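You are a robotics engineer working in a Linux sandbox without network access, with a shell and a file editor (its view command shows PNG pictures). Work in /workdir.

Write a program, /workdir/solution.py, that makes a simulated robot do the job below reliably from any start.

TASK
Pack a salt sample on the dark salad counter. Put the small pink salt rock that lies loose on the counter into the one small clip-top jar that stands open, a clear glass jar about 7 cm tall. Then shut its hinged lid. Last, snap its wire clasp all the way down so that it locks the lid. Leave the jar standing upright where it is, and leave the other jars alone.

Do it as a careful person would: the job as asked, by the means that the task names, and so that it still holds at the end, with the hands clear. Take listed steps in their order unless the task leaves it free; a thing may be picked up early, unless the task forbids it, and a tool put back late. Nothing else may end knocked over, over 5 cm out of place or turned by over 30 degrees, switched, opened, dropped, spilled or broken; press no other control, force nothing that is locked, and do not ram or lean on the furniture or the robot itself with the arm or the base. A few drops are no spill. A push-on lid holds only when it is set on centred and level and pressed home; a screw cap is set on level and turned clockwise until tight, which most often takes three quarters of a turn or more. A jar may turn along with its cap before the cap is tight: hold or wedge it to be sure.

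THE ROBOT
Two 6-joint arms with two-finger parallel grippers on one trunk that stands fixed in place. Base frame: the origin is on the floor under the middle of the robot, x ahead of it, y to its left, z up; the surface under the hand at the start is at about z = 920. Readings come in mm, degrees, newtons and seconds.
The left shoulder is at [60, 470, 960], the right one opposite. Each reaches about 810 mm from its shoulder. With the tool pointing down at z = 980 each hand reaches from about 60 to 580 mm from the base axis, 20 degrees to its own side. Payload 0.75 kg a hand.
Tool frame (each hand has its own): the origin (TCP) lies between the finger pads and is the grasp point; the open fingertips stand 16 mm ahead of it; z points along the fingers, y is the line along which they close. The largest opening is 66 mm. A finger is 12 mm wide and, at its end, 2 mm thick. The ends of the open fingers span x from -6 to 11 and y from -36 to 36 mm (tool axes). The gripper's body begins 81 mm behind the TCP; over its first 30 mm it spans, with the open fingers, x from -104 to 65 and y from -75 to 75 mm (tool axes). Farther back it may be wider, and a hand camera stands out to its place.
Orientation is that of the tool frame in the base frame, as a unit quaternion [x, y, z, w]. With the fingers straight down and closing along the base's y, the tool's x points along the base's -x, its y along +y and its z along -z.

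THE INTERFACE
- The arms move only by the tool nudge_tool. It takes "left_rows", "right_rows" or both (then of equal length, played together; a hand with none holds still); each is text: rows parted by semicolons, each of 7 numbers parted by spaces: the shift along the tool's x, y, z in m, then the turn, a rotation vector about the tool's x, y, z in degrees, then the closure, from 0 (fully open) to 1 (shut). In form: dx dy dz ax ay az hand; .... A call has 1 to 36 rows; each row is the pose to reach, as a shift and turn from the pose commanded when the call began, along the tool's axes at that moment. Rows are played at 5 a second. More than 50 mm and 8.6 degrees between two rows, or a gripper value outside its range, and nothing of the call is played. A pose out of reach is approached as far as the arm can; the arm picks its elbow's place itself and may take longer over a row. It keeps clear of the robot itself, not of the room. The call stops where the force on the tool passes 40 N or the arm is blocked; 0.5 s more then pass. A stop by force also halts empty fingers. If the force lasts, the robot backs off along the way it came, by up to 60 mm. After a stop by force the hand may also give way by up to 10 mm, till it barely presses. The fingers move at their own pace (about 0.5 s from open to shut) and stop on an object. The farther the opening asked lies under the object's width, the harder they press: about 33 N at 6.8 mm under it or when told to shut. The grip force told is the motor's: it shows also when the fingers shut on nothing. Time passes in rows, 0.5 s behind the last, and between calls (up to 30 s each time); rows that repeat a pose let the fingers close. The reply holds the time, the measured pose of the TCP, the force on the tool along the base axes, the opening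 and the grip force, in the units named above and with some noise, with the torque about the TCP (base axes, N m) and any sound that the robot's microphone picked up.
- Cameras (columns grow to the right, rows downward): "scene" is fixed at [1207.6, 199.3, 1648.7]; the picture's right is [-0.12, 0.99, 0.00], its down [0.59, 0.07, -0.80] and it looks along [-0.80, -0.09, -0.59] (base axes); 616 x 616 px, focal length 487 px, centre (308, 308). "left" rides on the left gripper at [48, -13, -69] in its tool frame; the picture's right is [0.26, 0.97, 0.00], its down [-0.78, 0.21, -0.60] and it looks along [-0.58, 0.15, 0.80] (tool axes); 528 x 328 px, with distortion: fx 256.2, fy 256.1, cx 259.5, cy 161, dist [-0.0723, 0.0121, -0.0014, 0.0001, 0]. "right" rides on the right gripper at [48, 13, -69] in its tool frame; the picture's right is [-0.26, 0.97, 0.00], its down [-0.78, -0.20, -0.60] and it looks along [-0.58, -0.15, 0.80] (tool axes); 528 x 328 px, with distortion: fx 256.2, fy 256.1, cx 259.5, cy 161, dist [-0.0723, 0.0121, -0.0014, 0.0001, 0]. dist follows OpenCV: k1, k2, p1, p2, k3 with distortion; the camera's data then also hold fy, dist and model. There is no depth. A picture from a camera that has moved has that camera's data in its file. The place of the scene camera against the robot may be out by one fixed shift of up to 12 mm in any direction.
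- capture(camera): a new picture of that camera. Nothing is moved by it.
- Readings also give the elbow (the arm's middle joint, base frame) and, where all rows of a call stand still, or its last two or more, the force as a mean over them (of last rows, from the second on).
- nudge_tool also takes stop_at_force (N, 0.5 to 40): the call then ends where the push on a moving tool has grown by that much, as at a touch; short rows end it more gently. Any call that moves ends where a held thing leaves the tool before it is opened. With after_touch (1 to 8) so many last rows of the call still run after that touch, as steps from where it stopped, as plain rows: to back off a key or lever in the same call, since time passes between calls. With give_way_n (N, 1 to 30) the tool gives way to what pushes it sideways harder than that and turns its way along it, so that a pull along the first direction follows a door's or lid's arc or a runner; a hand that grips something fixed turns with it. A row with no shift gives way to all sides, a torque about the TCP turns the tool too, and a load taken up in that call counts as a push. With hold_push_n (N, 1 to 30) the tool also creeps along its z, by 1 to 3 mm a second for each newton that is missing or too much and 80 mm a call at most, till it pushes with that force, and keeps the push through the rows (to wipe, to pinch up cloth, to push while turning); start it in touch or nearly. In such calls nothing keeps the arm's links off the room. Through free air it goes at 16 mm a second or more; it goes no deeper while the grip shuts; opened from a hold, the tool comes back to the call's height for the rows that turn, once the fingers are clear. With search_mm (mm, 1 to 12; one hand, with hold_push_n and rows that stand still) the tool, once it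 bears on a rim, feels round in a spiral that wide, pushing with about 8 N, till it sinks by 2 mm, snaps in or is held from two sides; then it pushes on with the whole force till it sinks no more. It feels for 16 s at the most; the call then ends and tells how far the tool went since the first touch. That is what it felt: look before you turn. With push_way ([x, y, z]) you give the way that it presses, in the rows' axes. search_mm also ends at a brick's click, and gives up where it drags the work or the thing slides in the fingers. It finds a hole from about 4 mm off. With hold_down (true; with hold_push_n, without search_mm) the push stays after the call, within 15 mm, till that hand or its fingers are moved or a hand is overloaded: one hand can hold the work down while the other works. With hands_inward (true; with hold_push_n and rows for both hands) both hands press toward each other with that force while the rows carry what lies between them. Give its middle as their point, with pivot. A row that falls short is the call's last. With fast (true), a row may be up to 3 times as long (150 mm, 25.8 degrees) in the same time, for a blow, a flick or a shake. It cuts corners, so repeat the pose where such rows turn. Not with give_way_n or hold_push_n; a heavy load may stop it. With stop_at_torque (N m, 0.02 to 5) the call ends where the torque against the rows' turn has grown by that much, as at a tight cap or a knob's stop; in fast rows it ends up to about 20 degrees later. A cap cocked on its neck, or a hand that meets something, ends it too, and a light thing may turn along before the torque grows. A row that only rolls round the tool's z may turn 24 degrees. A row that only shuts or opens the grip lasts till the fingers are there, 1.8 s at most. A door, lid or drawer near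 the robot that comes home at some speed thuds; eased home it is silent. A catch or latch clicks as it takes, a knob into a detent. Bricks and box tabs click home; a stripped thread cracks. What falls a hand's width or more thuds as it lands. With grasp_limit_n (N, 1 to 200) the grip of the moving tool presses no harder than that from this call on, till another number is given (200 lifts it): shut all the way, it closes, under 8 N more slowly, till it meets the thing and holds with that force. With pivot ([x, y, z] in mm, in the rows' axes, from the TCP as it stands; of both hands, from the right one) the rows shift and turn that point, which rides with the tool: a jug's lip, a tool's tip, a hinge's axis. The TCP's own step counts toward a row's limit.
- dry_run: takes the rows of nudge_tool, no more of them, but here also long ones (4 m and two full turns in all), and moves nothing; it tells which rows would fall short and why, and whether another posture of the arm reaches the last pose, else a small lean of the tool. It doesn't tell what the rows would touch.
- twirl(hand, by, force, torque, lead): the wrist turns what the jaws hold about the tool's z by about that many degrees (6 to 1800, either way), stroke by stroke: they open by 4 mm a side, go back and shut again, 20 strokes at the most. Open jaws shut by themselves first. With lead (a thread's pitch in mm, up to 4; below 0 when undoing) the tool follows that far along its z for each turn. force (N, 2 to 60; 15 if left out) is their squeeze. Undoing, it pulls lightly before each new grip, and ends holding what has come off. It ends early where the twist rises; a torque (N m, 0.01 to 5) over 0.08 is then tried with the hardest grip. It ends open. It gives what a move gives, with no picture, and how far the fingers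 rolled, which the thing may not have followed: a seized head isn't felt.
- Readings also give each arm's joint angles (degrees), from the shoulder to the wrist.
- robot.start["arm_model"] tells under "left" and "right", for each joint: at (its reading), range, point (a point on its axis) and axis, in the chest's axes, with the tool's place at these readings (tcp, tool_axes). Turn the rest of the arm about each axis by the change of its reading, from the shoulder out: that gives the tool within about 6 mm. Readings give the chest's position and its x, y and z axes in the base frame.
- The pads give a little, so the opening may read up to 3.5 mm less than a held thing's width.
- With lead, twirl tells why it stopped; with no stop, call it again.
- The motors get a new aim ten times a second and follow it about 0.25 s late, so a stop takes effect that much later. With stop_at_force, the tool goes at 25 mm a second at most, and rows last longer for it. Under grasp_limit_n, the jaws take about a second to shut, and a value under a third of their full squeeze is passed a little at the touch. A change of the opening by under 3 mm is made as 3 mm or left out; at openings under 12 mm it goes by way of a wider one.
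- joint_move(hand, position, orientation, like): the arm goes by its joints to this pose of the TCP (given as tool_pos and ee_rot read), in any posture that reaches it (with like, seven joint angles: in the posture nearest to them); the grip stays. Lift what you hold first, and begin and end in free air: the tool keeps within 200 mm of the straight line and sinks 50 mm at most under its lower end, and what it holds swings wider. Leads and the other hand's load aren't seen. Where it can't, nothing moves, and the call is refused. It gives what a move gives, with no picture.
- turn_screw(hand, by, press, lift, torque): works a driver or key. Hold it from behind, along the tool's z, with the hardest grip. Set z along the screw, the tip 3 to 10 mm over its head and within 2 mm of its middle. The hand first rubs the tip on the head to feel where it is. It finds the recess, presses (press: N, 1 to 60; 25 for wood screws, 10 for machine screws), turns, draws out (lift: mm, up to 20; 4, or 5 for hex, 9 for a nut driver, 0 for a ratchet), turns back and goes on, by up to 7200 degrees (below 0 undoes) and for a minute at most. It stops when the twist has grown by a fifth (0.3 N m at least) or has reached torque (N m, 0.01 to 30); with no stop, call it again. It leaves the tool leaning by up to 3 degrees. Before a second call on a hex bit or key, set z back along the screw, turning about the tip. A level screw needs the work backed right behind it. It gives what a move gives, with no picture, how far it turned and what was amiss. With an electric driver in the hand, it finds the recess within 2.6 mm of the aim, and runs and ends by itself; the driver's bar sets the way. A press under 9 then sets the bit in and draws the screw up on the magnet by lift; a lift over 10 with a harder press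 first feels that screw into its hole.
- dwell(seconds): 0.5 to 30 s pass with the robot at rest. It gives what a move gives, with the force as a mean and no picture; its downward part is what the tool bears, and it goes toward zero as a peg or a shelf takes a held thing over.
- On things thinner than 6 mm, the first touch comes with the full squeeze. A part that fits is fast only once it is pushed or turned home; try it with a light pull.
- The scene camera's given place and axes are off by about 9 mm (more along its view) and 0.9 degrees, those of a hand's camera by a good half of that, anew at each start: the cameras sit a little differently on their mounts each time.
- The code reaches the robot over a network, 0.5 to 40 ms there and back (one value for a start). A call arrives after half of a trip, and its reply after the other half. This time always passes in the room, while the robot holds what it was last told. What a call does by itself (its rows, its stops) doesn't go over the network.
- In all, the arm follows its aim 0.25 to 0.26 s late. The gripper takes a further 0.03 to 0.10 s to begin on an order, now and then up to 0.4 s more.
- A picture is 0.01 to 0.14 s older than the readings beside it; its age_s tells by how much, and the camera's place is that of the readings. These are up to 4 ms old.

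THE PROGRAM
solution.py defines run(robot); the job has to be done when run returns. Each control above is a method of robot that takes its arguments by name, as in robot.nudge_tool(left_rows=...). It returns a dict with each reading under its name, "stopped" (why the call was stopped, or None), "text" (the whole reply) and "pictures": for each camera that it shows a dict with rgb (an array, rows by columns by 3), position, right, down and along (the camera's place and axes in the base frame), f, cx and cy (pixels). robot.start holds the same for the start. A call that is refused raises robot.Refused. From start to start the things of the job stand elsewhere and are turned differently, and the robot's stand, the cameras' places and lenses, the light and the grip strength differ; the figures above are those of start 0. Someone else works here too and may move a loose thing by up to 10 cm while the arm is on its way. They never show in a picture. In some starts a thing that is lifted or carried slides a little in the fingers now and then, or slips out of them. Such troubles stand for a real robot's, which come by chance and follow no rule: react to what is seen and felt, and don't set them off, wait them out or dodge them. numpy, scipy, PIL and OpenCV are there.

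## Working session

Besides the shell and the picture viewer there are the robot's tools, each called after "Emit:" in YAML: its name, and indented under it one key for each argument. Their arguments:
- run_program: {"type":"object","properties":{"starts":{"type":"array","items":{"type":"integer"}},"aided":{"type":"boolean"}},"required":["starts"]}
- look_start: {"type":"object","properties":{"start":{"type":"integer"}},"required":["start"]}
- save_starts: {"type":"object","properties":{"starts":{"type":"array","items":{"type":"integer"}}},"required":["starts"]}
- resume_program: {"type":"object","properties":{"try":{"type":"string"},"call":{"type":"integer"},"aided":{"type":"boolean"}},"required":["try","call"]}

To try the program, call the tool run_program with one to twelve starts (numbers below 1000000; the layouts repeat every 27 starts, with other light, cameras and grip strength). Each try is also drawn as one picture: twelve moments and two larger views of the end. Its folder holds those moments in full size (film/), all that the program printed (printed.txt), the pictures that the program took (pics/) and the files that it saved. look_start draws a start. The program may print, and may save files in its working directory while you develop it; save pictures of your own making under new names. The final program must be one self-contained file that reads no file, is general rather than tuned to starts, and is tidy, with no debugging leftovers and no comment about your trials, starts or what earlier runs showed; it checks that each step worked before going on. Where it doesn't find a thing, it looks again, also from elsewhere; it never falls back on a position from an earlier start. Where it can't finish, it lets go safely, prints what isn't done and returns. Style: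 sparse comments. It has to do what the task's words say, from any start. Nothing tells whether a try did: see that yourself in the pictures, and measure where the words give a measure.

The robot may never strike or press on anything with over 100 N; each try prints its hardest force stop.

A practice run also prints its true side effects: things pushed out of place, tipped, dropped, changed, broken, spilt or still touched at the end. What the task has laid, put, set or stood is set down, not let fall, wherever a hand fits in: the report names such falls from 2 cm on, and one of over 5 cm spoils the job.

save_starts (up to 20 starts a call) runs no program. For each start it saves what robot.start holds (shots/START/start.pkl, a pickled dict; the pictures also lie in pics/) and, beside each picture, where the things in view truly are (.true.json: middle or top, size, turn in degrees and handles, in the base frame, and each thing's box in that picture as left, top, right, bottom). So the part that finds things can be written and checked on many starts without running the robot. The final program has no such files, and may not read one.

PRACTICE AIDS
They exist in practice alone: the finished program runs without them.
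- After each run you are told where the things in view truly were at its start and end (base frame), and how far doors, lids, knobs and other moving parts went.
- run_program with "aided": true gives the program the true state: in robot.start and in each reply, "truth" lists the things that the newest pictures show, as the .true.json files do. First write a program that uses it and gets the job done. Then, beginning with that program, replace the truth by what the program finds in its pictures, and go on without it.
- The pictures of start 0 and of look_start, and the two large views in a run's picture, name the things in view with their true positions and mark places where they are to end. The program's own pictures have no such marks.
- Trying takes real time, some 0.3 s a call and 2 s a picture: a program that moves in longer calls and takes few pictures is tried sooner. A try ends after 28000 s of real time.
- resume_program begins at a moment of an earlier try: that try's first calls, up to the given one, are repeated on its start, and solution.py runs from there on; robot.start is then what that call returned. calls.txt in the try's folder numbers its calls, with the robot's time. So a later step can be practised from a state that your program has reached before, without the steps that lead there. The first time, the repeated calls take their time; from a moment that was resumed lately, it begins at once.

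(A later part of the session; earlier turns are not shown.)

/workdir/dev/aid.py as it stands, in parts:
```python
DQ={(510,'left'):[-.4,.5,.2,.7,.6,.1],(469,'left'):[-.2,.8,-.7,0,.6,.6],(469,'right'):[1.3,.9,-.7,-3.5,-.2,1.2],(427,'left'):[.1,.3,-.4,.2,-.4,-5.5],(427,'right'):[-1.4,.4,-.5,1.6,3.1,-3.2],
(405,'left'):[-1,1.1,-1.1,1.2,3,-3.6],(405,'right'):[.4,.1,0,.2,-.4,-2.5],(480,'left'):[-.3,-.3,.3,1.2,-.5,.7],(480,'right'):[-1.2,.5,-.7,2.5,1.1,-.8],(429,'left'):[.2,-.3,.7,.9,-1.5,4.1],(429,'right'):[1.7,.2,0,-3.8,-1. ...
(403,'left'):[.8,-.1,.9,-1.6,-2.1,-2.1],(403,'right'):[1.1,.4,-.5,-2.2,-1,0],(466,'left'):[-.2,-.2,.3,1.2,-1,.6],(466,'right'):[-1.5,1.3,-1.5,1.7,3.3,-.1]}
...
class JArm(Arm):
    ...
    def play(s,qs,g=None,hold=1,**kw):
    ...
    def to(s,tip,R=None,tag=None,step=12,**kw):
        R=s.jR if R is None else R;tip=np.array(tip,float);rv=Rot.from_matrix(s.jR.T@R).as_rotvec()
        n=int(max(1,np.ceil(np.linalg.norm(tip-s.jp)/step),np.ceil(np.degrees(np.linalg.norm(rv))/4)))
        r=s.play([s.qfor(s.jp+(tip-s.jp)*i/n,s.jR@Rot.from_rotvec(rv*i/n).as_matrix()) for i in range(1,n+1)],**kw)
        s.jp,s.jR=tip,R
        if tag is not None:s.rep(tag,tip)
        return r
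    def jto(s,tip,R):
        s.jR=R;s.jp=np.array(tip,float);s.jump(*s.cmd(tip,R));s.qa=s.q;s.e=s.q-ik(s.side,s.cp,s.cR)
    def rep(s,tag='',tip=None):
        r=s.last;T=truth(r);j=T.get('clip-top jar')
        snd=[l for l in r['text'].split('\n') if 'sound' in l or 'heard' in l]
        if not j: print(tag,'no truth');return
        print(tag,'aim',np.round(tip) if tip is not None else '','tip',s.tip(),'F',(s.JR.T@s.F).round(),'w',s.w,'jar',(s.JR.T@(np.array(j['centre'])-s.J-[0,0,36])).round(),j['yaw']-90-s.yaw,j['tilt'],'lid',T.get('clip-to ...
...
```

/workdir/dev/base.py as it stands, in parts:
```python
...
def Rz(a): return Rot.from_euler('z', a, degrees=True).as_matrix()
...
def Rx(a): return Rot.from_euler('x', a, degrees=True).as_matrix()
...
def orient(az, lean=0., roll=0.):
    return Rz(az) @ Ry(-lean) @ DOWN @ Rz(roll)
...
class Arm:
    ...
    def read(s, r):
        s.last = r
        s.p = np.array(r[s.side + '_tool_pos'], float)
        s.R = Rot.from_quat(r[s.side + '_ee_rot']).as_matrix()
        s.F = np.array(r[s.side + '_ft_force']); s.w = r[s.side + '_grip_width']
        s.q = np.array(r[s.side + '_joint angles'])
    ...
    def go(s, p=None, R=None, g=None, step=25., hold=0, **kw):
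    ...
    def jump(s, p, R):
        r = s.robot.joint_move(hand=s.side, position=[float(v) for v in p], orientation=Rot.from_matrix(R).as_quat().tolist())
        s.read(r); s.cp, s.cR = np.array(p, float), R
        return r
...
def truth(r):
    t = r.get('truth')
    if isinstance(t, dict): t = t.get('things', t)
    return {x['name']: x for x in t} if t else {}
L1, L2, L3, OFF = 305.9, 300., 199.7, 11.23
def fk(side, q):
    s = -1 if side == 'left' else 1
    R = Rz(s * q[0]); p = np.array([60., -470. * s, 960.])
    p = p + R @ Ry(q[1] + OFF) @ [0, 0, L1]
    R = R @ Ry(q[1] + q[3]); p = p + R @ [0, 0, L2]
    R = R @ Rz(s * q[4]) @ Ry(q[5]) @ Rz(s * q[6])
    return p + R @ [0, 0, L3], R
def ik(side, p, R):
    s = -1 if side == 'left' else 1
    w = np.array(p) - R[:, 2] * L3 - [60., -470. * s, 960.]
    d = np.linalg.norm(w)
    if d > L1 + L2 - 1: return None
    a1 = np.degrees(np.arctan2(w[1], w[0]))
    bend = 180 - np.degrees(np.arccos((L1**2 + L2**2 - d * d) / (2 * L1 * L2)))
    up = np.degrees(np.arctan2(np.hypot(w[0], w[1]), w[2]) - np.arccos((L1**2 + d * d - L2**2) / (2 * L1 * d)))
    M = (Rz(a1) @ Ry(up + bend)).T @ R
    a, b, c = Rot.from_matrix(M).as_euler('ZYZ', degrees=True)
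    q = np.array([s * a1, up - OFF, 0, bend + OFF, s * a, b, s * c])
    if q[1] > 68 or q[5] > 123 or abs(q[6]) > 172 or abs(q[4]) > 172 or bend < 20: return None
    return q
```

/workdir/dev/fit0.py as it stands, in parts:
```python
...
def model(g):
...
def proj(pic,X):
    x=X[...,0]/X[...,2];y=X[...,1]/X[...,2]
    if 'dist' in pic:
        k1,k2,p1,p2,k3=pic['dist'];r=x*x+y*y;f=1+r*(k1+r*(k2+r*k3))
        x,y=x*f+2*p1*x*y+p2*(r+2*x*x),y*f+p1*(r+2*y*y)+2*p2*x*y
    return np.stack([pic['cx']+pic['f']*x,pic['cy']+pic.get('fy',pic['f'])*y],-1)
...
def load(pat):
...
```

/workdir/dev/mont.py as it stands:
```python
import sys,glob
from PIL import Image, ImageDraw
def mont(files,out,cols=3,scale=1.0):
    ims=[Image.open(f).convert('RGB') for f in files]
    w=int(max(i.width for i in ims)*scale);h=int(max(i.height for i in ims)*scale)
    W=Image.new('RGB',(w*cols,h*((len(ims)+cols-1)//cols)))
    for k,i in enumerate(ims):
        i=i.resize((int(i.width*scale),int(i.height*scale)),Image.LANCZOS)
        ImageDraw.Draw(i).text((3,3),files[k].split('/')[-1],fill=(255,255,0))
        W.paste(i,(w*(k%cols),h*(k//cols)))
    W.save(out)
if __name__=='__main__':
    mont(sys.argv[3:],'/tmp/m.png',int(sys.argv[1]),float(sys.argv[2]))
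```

Emit:
resume_program:
  try: "013_start2"
  call: 15
  aided: true

```text
start 2: the program crashed; ended at 46 s after 16 calls; force stops 0; side effects: jar tipped; jar was pushed out of place; picture: runs/020_start2/film.png
truly, at the start (base frame, mm): small pink salt rock middle [577.0, -9.0, 939.0], turned 179.0 degrees; clip-top jar middle [480.0, -112.0, 960.0], turned -64.0 degrees; clip-top jar lid middle [535.0, -86.0, 1025.0], turned to 125.0 degrees (shut 0.0, open 125.0); clip-top jar clasp middle [429.0, -137.0, 962.0], turned to 100.0 degrees (shut 0.0, open 100.0)
truly, at the end (base frame, mm): small pink salt rock middle [577.0, -9.0, 939.0], turned 179.0 degrees; clip-top jar middle [483.0, -153.0, 958.0], turned 35.0 degrees; clip-top jar lid middle [508.0, -188.0, 958.0], turned to 0.4 degrees (shut 0.0, open 125.0); clip-top jar clasp middle [440.0, -188.0, 940.0], turned to 94.5 degrees (shut 0.0, open 100.0)
truly, parts that move: clip-top jar lid turns from 0 (shut) to 125 (open) degrees: 125 at the start, -0 to 125 on the way, 0.4 at the end; clip-top jar clasp turns from 0 (shut) to 100 (open) degrees: 100 at the start, 55.2 to 100 on the way, 94.5 at the end
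b20 grip aim  tip [50.4  3.1 31.4] F [-0. -1.  6.] w 20.0 jar [-0.  1.  0.] 0.0 0 lid -0.0 clasp 99.9 
  by 30 aim [57.  4. 39.] tip [57.1  2.4 40. ] F [18.  8. -6.] w 20.0 jar [0. 1. 0.] 0.0 0 lid -0.0 clasp 69.8 
  open aim  tip [52.7  3.4 29.8] F [-13.  -7.  -2.] w 46.0 jar [0. 1. 0.] 1.0 0 lid -0.0 clasp 99.8 
b35 grip aim  tip [50.   8.3 30. ] F [ 2. -1.  4.] w 6.2 jar [-0. -5.  8.] 20.0 56 lid -0.0 clasp 97.2  heard: thud
  by 30 aim [56.  7. 39.] tip [54.3  4.3 42.2] F [17.  8. -1.] w 6.2 jar [-3. 13.  9.] -21.0 54 lid -0.0 clasp 55.2 
  open aim  tip [50.   5.9 29.7] F [-15. -10.  -2.] w 46.0 jar [ 4. 36. -2.] 98.0 90 lid 0.4 clasp 94.5 
Traceback (most recent call last):
  File "solution.py", line 145, in run
    stroke(30,20,30,True);stroke(30,35,30,True);stroke(30,45,30,True)
                                                ~~~~~~^^^^^^^^^^^^^^^
  File "solution.py", line 141, in stroke
    a.to(p-R[:,2]*20,R,g=.3);a.to(p,hold=1);a.to(p,g=1,hold=3);a.rep('b%d grip'%beta)
    ~~~~^^^^^^^^^^^^^^^^^^^^
  File "solution.py", line 119, in to
    r=s.play([s.qfor(s.jp+(tip-s.jp)*i/n,s.jR@Rot.from_rotvec(rv*i/n).as_matrix()) for i in range(1,n+1)],**kw)
  File "solution.py", line 113, in play
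    r=s.path(poses[i:i+36],**kw)
  File "solution.py", line 37, in path
    r = s.robot.nudge_tool(**{s.side + '_rows': '; '.join(rows)}, **kw)
Refused: row 1 steps farther than a row can; nothing moved
```

```bash
cd /workdir
cat > /tmp/run.py <<'E'
def squeeze(a,tilt,beta,w,x,zs,k=.25):
    R=orient(180,tilt)@Rx(beta)@Rz(90)
    c=np.array([-np.cos(np.radians(tilt)),0,np.sin(np.radians(tilt))])
    def mid(x,z):return np.array([x,0,z])-c*w/2
    a.to(mid(x,115),R,g=1-w/66.1)
    a.to(mid(x,90))
    for z in zs:
        a.to(mid(x+max(0,70-z)*k,z),tag='z%d'%z)
    for f in (12,16,20,24,28,40):
        r=a.go(g=1,grasp_limit_n=f,hold=3);a.rep('f%d %.1f'%(f,r['right_gripper_force']))
        if truth(r)['clip-top jar clasp']['now']<1.5:break
    a.go(g=1-(a.w+6)/66.1,hold=2);a.rep('open')
    a.to(mid(0,115),tag='away')
def run(robot):
    a=JArm(robot,'right',482)
    a.jto([55,0,120],orient(180,15))
    squeeze(a,12,30,64,0,(80,60,45))
    q=ik('right',a.cp,a.cR);q[4]=q[6]=0
    def Q(b,el):
        v=q.copy();v[3]=b+OFF;v[1]=90-el-b/2-OFF;v[5]=50;return v
    a.jump(*fk('right',Q(60,28)));a.qa=a.q;a.e=a.q-ik('right',a.cp,a.cR)
    for b in(50,40,32,25,18,12):
        o=''
        for db,el in((-3,28),(3,28),(0,25),(0,31),(-3,31)):
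            q0=a.qa;q1=Q(b+db,el);r=a.play([q0+(q1-q0)*t for t in(.2,.4,.6,.8,1)]);o+=' %.0f%s'%(np.linalg.norm(a.F),'!' if r['stopped'] else '')
            if r['stopped']:a.cp,a.cR,a.qa=a.p,a.R,a.q
        print(b,o,(a.q-q1).round(1))
E
sed -i 's/^TIP=/DQ[(482,"right")]=DQ[(480,"right")];DQ[(478,"right")]=DQ[(480,"right")]\nTIP=/' dev/aid.py; sed -i 's/bend < 20/bend < 5/; s/L1 + L2 - 1:/L1 + L2 - .3:/' dev/base.py
cat dev/base.py dev/aid.py /tmp/run.py > solution.py; python dev/mock.py 2
```

```text
mock ok
```

Emit:
resume_program:
  try: "016_start2"
  call: 28
  aided: true

```text
start 2: the program ran to its end; ended at 120 s after 42 calls; force stops 0; side effects: none; picture: runs/021_start2/film.png
truly, at the start (base frame, mm): small pink salt rock middle [577.0, -9.0, 939.0], turned 179.0 degrees; clip-top jar middle [480.0, -112.0, 960.0], turned -64.0 degrees; clip-top jar lid middle [535.0, -86.0, 1025.0], turned to 125.0 degrees (shut 0.0, open 125.0); clip-top jar clasp middle [429.0, -137.0, 962.0], turned to 100.0 degrees (shut 0.0, open 100.0)
truly, at the end (base frame, mm): small pink salt rock middle [577.0, -9.0, 939.0], turned 179.0 degrees; clip-top jar middle [471.0, -118.0, 960.0], turned -63.0 degrees; clip-top jar lid middle [471.0, -118.0, 1003.0], turned to -0.0 degrees (shut 0.0, open 125.0); clip-top jar clasp middle [433.0, -137.0, 991.0], turned to 0.0 degrees (shut 0.0, open 100.0); iced tea dispenser lid middle [751.0, 435.0, 1271.0], turned to -0.0 degrees (shut 0.0, open 125.0)
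truly, parts that move: clip-top jar lid turns from 0 (shut) to 125 (open) degrees: 125 at the start, -0 to 125 on the way, -0 at the end; clip-top jar clasp turns from 0 (shut) to 100 (open) degrees: 100 at the start, 0 to 100 on the way, 0 at the end; iced tea dispenser lid turns from 0 (shut) to 125 (open) degrees: -0 at the start, -0 to -0 on the way, -0 at the end
z80 aim [31.  0. 73.] tip [31.7 -1.4 78.8] F [-19. -12.   8.] w 63.9 jar [-1.  0.  0.] 0.0 0 lid -0.0 clasp 36.0 
z60 aim [34.  0. 53.] tip [32.6 -1.4 76.7] F [-15. -10.  16.] w 65.8 jar [-1.  0.  0.] 0.0 0 lid -0.0 clasp 39.9 
z45 aim [38.  0. 38.] tip [34.5 -1.3 75.7] F [-13.  -8.  23.] w 66.0 jar [0. 0. 0.] 0.0 0 lid -0.0 clasp 43.9 
f12 9.4 aim  tip [34.5 -1.3 75.7] F [-1. -1. 18.] w 65.1 jar [-1.  0.  0.] 0.0 0 lid -0.0 clasp 43.9 
f16 6.9 aim  tip [37.6 -1.8 80. ] F [ 5. -1. 25.] w 39.1 jar [-1. -0.  0.] 0.0 1 lid -0.0 clasp 23.8 
f20 3.7 aim  tip [35.5 -2.3 83.7] F [-1. -4. 27.] w 6.7 jar [2. 0. 3.] 0.0 7 lid -0.0 clasp 0.0  heard: click
open aim  tip [35.  -2.6 85.5] F [-4. -3.  3.] w 13.1 jar [-3.  0.  0.] 1.0 0 lid -0.0 clasp 0.0 
away aim [ 31.   0. 108.] tip [ 34.8   0.9 108.3] F [18. 10. -8.] w 13.1 jar [-3.  0.  0.] 1.0 0 lid -0.0 clasp 0.0 
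50  19 25 20 9 17 [-0.2 -0.5  0.   0.6  0.3 -0.1 -0.2]
40  22 26 24 12 26 [-0.3  0.1  0.  -0.5  0.2  0.  -0.2]
32  22 30 21 18 30 [-0.2  0.2  0.  -0.6  0.   0.1 -0.1]
25  31 32 19 34 30 [-0.1 -0.1  0.  -0.2  0.3  0.   0. ]
18  29 37 28 7 10 [-0.4  0.2  0.  -0.5  0.5  0.1 -0.4]
12  16 34 26 30 12 [-0.1  0.   0.   0.5  0.1 -0.4 -0.1]
```

```bash
cd /workdir
python dev/mont.py 4 0.75 $(for s in 0 3 7 11 18 24 39 41; do echo shots/$s/pics/000_scene.png; done)
```

```text
(no output)
```

View /tmp/m.png

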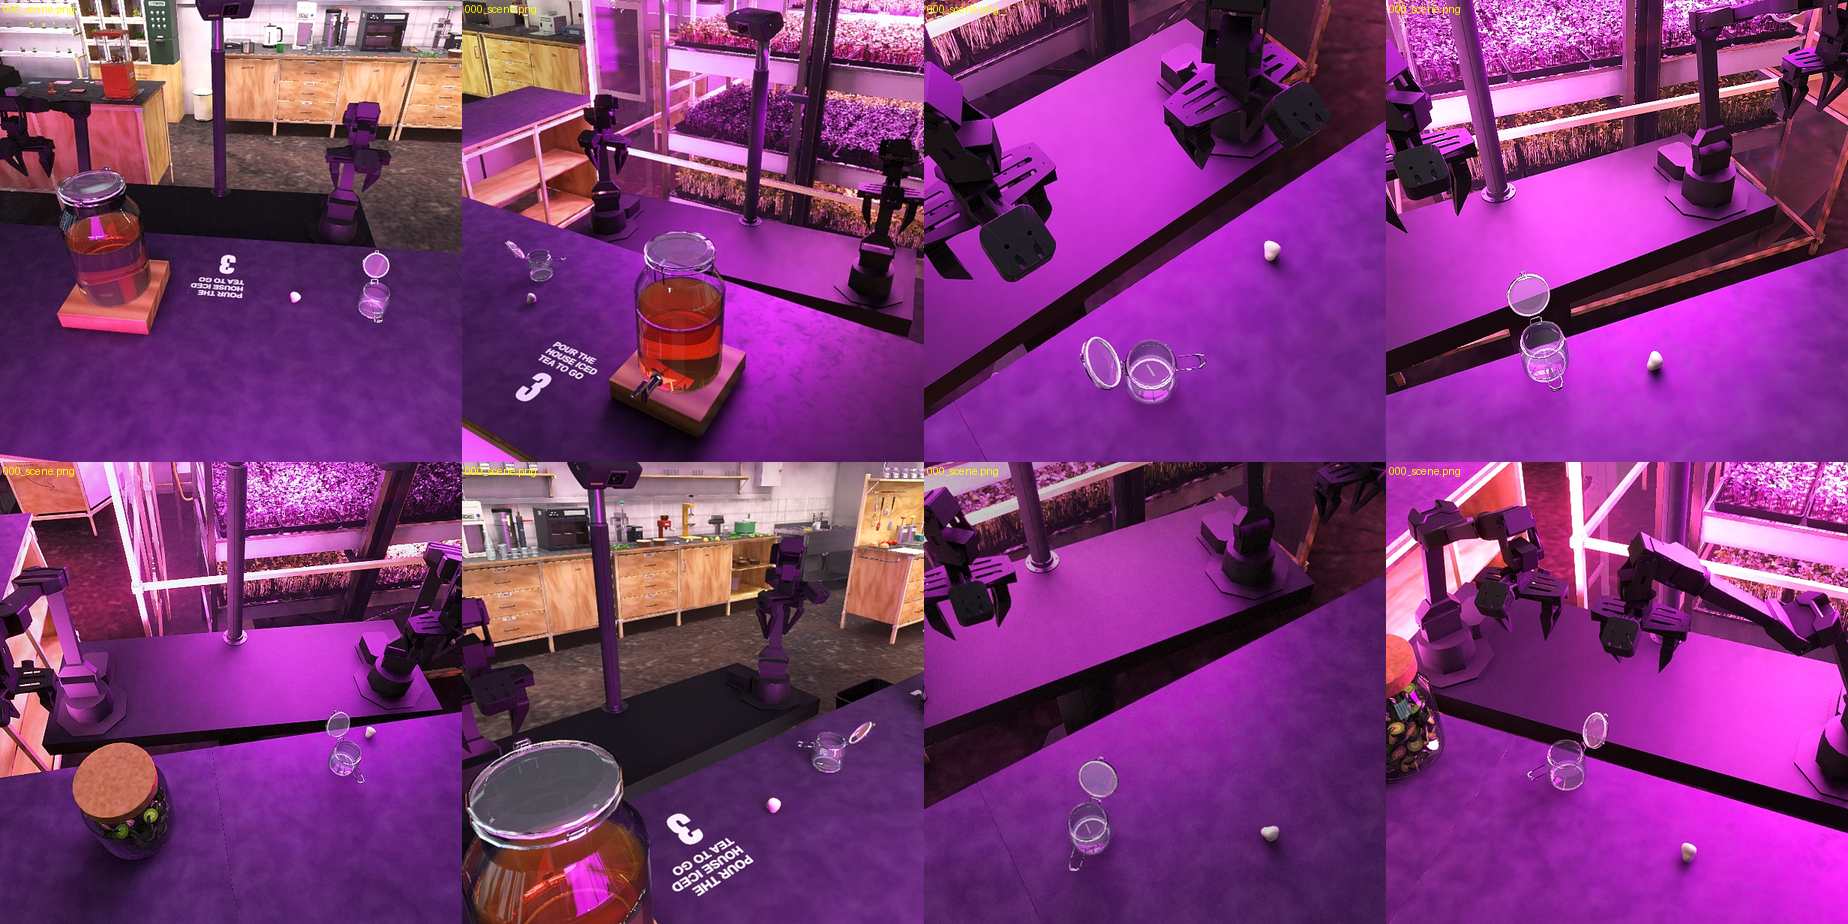

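```bash
cd /workdir && ls /tmp/V.pkl; ls runs/01[3-6]_start2/pics/*.png runs/00[59]_start0/pics/*.png | tr '\n' ' '; python - <<'E'
import pickle,cv2,numpy as np,glob
__name__='x';exec(open('/workdir/dev/fit0.py').read())
V,g=pickle.load(open('/tmp/V.pkl','rb'));print(g,len(V))
ims=[]
for v in [V[i] for i in(3,22,45,66,88,101)]:
    u=proj(v['pic'],model(g)[0]@Rot.from_rotvec(v['x'][:3]).as_matrix().T+v['x'][3:]);c=(u.min(0)+u.max(0))/2
    ims.append(cv2.resize(cv2.getRectSubPix(v['pic']['rgb'],(220,180),tuple(map(float,c))),None,fx=2.7,fy=2.7,interpolation=cv2.INTER_CUBIC))
cv2.imwrite('/tmp/m.png',np.vstack([np.hstack(ims[:3]),np.hstack(ims[3:])])[...,::-1])
E
```

```text
/tmp/V.pkl
runs/005_start0/pics/000_left.png runs/005_start0/pics/000_right.png runs/005_start0/pics/000_scene.png runs/005_start0/pics/018_left.png runs/005_start0/pics/021_left.png runs/005_start0/pics/022_scene.png runs/005_start0/pics/037_left.png runs/005_start0/pics/038_scene.png runs/005_start0/pics/055_left.png runs/005_start0/pics/056_scene.png runs/009_start0/pics/000_left.png runs/009_start0/pics/000_right.png runs/009_start0/pics/000_scene.png runs/009_start0/pics/020_left.png runs/009_start0/pics/028_left.png runs/009_start0/pics/029_scene.png runs/013_start2/pics/000_left.png runs/013_start2/pics/000_right.png runs/013_start2/pics/000_scene.png runs/013_start2/pics/030_right.png runs/013_start2/pics/048_right.png runs/013_start2/pics/049_left.png runs/013_start2/pics/050_scene.png runs/013_start2/pics/055_right.png runs/013_start2/pics/056_left.png runs/013_start2/pics/057_scene.png runs/014_start2/pics/026_right.png runs/014_start2/pics/038_right.png runs/014_start2/pics/054_right.png runs/015_start2/pics/038_right.png runs/015_start2/pics/053_right.png runs/015_start2/pics/057_right.png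 runs/016_start2/pics/047_right.png runs/016_start2/pics/056_right.png runs/016_start2/pics/060_right.png {'nr': 32.13, 'nz': 64.13, 'br': 29.21, 'bz': 1.83, 'gr': 29.93, 'gz': 74.05, 'gx': 0.29, 'cy': 8.99, 'c0': 0.37, 'c1': 26.27, 'c1x': 2.22, 'c2': 34.01, 'c2x': -1.49, 'c2y': 5.12, 'hy': 7.86, 'hx': -36, 'hz': 74, 'ky': 3.5, 'kx': 39, 'kz': 78} 120
```

View /tmp/m.png

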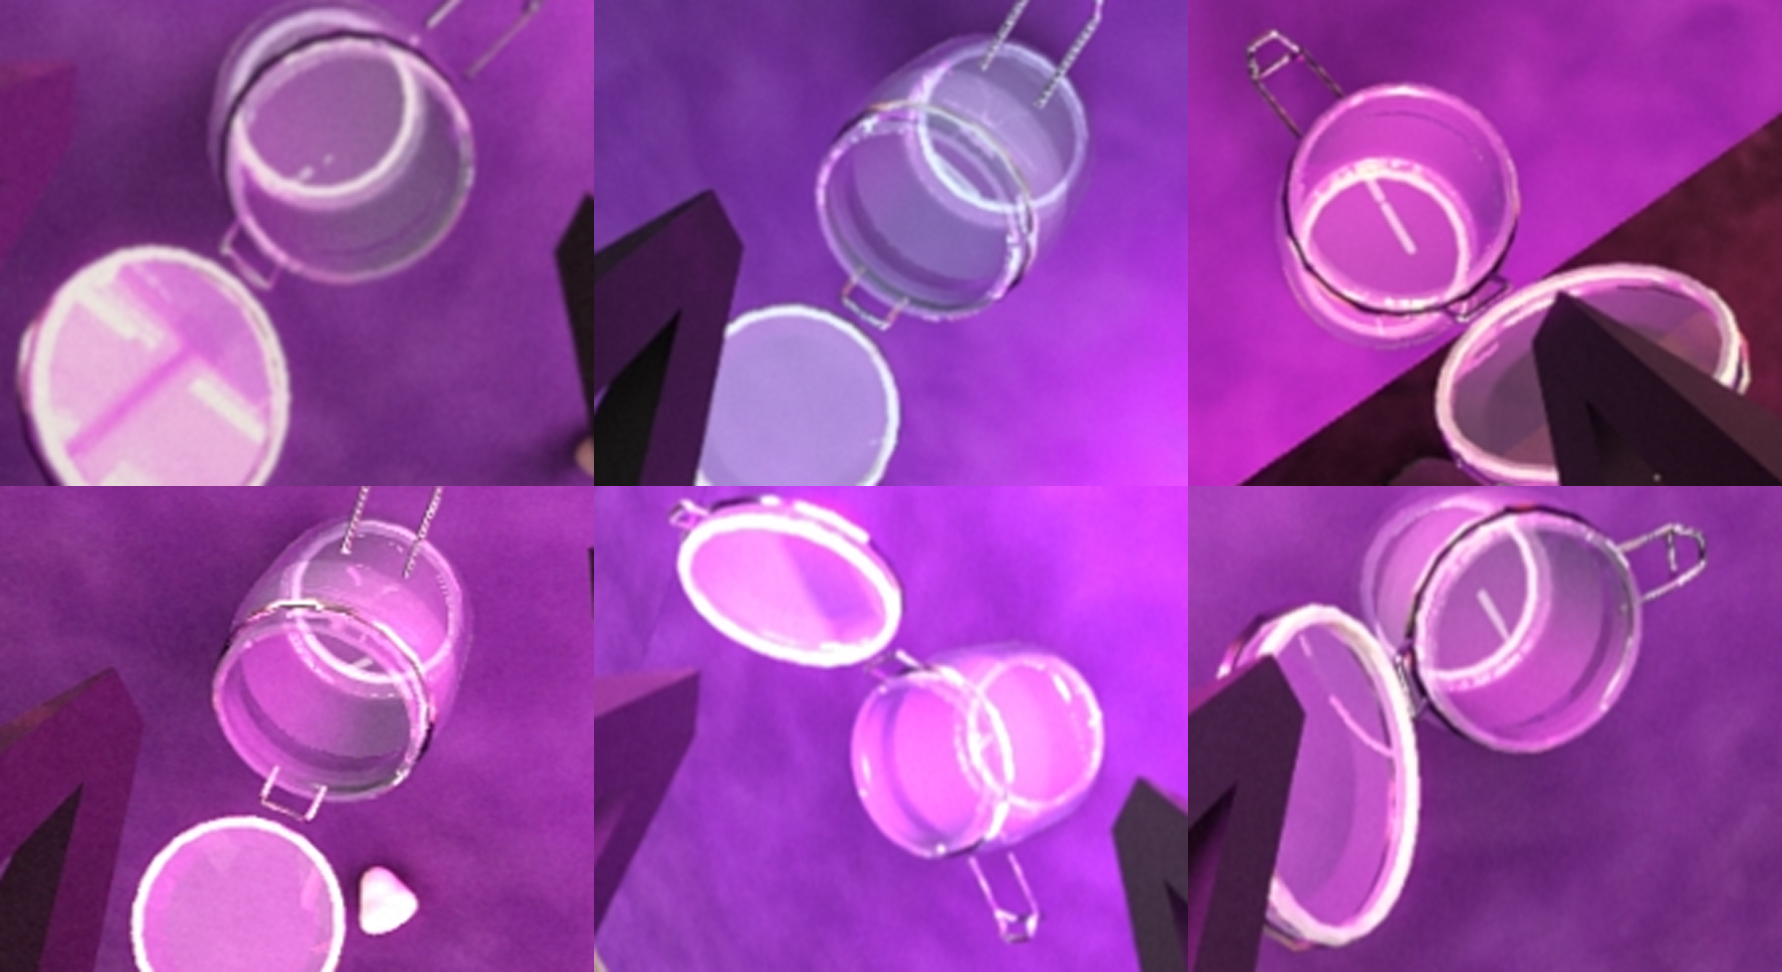

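```bash
cd /workdir && python dev/mont.py 3 1.15 runs/005_start0/pics/021_left.png runs/009_start0/pics/020_left.png runs/013_start2/pics/030_right.png runs/014_start2/pics/054_right.png runs/015_start2/pics/057_right.png runs/016_start2/pics/060_right.png
```

```text
(no output)
```

View /tmp/m.png

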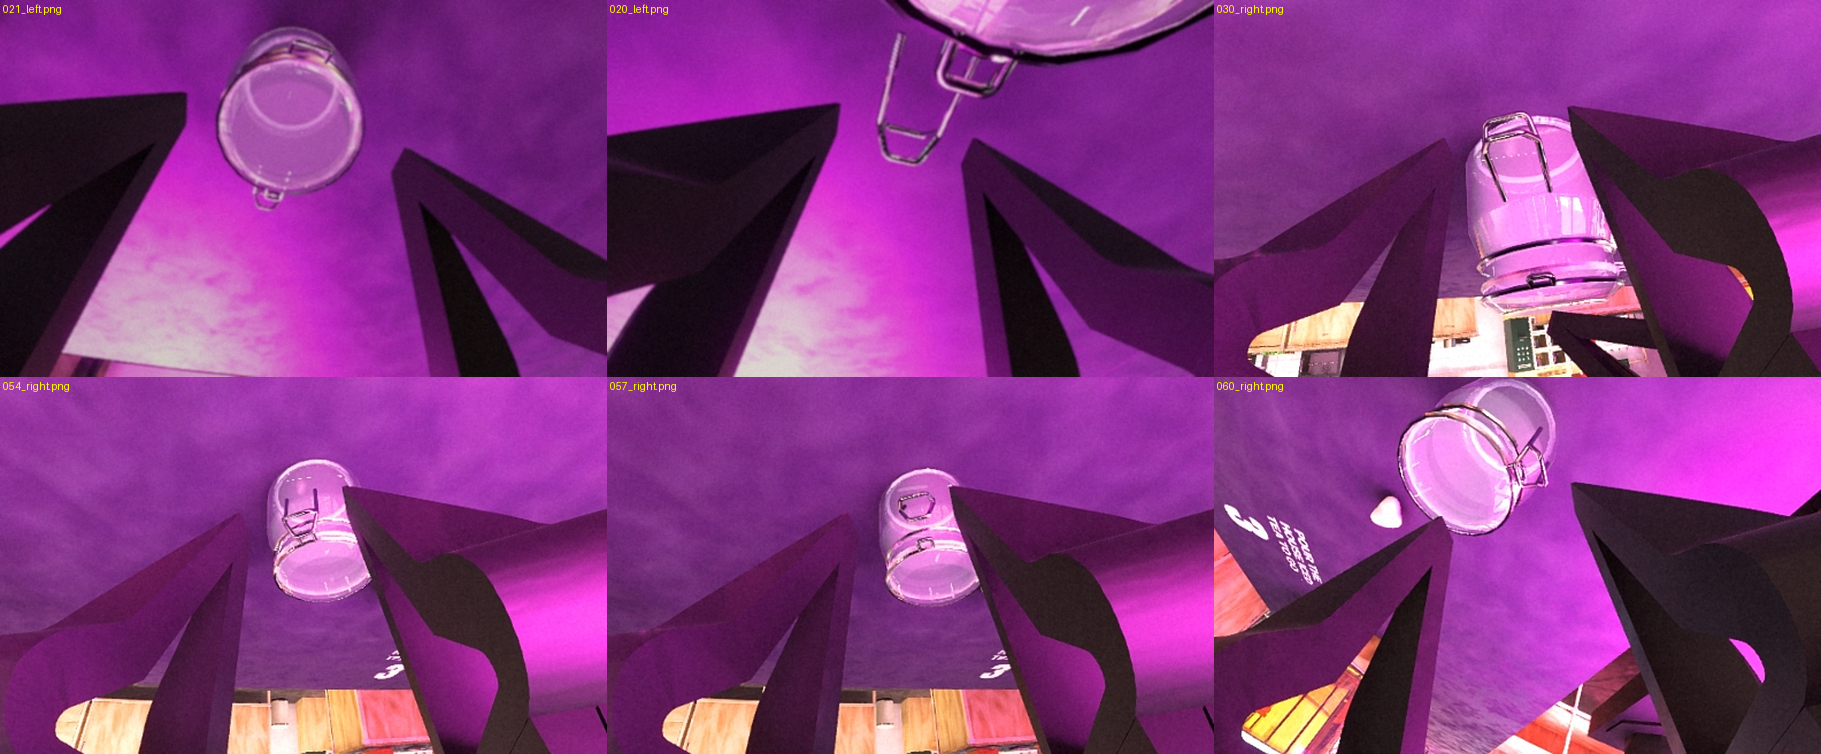

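```bash
cd /workdir && cat > /tmp/a.py <<'E'
exec(open('/workdir/dev/base.py').read());exec(open('/workdir/dev/aid.py').read())
import glob
P={'left':[],'right':[]};M={'left':[],'right':[]};E=[]
for f in sorted(glob.glob('shots/*/start.pkl')):
    r=pickle.load(open(f,'rb'))
    for s in P:
        p=np.array(r[s+'_tool_pos']);R=Rot.from_quat(r[s+'_ee_rot']).as_matrix();P[s].append(np.r_[p,r[s+'_joint angles'],r[s+'_grip_width']])
        c=r['pictures'][s];M[s].append(np.r_[R.T@(c['position']-p),Rot.from_matrix(R.T@np.c_[c['right'],c['down'],c['along']]).as_rotvec(degrees=True)])
np.set_printoptions(precision=2)
for s in P:print(s,np.min(P[s],0),np.max(P[s],0),'\n',np.mean(M[s],0),np.std(M[s],0))
print({k:v for k,v in r.items() if k not in('pictures','text','arm_model')});print({k:v for k,v in c.items() if k!='rgb'})
for t,c,r in pickle.load(open('runs/004_start1/log.pkl','rb')):
    if t=='state':
        p,R=fk(c,r[c+'_joint angles']);E.append(np.r_[p-r[c+'_tool_pos'],(Rot.from_matrix(R)*Rot.from_quat(r[c+'_ee_rot']).inv()).as_rotvec(degrees=True)])
print(np.mean(E,0),np.std(E,0))
D=np.array([v for k,v in DQ.items() if k[0] not in(482,478)]);print(D.std(0));print(np.corrcoef(D.T))
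for r in(300,400,500):
  for l in(0,30):
    o=[]
    for (k,s),d in DQ.items():
        q=ik(s,[60+r,470 if s=='left' else -470,1000],orient(0,l));o.append(fk(s,q+np.insert(d,2,0))[0]-fk(s,q)[0])
    print(r,l,np.mean(o,0),np.std(o,0))
E
python /tmp/a.py
```

```text
left [ 219.3   92.  1157.   -53.7  -23.2    0.    27.9   -0.1  108.8  -53.8   65.9] [ 336.5  688.  1194.1   60.3   27.4    0.    91.     0.1  125.5   60.2   66.1] 
 [ 47.55 -12.95 -69.78 -31.13 -23.97  72.43] [0.24 0.15 0.22 0.07 0.06 0.05]
right [ 251.4 -471.  1157.2   -0.2  -19.3    0.    33.9   -0.1  108.8   -0.2   65.9] [ 305.9 -105.5 1188.6   59.9   22.7    0.    91.     0.2  124.2   59.9   66.1] 
 [ 46.32  12.57 -70.39 -25.65 -33.36 100.78] [0.38 0.22 0.52 0.09 0.09 0.06]
{'stopped': None, 't': 0.0, 'left_tool_pos': [265.8, 644.8, 1165.8], 'left_ee_rot': [0.0, 1.0, -0.009, -0.011], 'left_ft_force': [-0.8, 0.4, 0.9], 'left_ft_torque': [-0.01, 0.04, -0.02], 'left_grip_width': 66.0, 'left_gripper_force': 0.1, 'left_joint angles': [-40.3, -12.6, 0.0, 83.2, 0.0, 111.0, -40.3], 'left_elbow': [54.0, 465.0, 1265.9], 'right_tool_pos': [255.0, -139.0, 1171.7], 'right_ee_rot': [0.0, 1.0, -0.005, -0.004], 'right_ft_force': [1.0, 1.3, 1.3], 'right_ft_torque': [-0.08, 0.06, -0.02], 'right_grip_width': 66.0, 'right_gripper_force': 0.1, 'right_joint angles': [59.5, 10.9, 0.0, 53.7, 0.0, 116.1, 59.5], 'right_elbow': [119.0, -371.0, 1242.9], 'chest position': [0.1, -0.1, 960.0], 'chest axes': [[1.0, 0.0, 0.0], [0.0, 1.0, 0.0], [0.0, 0.0, 1.0]]}
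{'position': array([ 209. , -125.5, 1242.7]), 'right': array([ 0.26,  0.97, -0.01]), 'down': array([ 0.78, -0.2 ,  0.59]), 'along': array([ 0.57, -0.16, -0.81]), 'f': 256.2, 'cx': 259.5, 'cy': 161.0, 'fy': 256.1, 'dist': array([-0.07,  0.01, -0.  ,  0.  ,  0.  ]), 'model': 'radial', 'age_s': 0.029}Traceback (most recent call last):
  File "/tmp/a.py", line 14, in <module>
    p,R=fk(c,r[c+'_joint angles']);E.append(np.r_[p-r[c+'_tool_pos'],(Rot.from_matrix(R)*Rot.from_quat(r[c+'_ee_rot']).inv()).as_rotvec(degrees=True)])
               ~^~~~~~~~~~~~~~~~
TypeError: unsupported operand type(s) for +: 'NoneType' and 'str'
```

```bash
cd /workdir && python - <<'E'
s=open('/tmp/a.py').read()
a=s.index("P={'left'");b=s.index("for t,c,r in pickle")
s=s[:a]+"E=[];G=[]\n"+s[b:]
s=s.replace("    if t=='state':\n","    if t=='state':st=r\n    if t=='look':\n        k=r['pictures'][c];r=st;G.append(Rot.from_quat(r[c+'_ee_rot']).inv().apply(k['position']-r[c+'_tool_pos']))\n")
s+="print(np.array(G)[:8].T,r['left_ee_rot'],r['left_joint angles'])"
exec(s)
E
```

```text
[-0.   0.1  0.2 -0.  -0.   0. ] [0.2 0.2 0.3 0.  0.1 0.1]
[1.  0.5 0.6 1.9 1.7 2.3]
[[ 1.  -0.3  0.4 -0.9 -0.8  0.2]
 [-0.3  1.  -0.9  0.   0.7 -0.2]
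 [ 0.4 -0.9  1.  -0.2 -0.8  0.3]
 [-0.9  0.  -0.2  1.   0.5 -0.1]
 [-0.8  0.7 -0.8  0.5  1.  -0.3]
 [ 0.2 -0.2  0.3 -0.1 -0.3  1. ]]
300 0 [ 0.6 -0.7 -0.3] [3.6 2.4 1.5]
300 30 [ 0.6 -0.6 -0.4] [3.1 1.7 2.1]
400 0 [ 0.5 -0.8 -1. ] [3.7 2.3 1.4]
400 30 [ 0.7 -0.6 -1.1] [3.  3.  2.4]
500 0 [ 0.2 -1.  -1.6] [4.  3.2 1.7]
500 30 [ 0.6 -0.8 -1.8] [3.1 4.3 2.9]Traceback (most recent call last):
  File "<stdin>", line 6, in <module>
  File "<string>", line 17, in <module>
TypeError: 'int' object is not subscriptable
```

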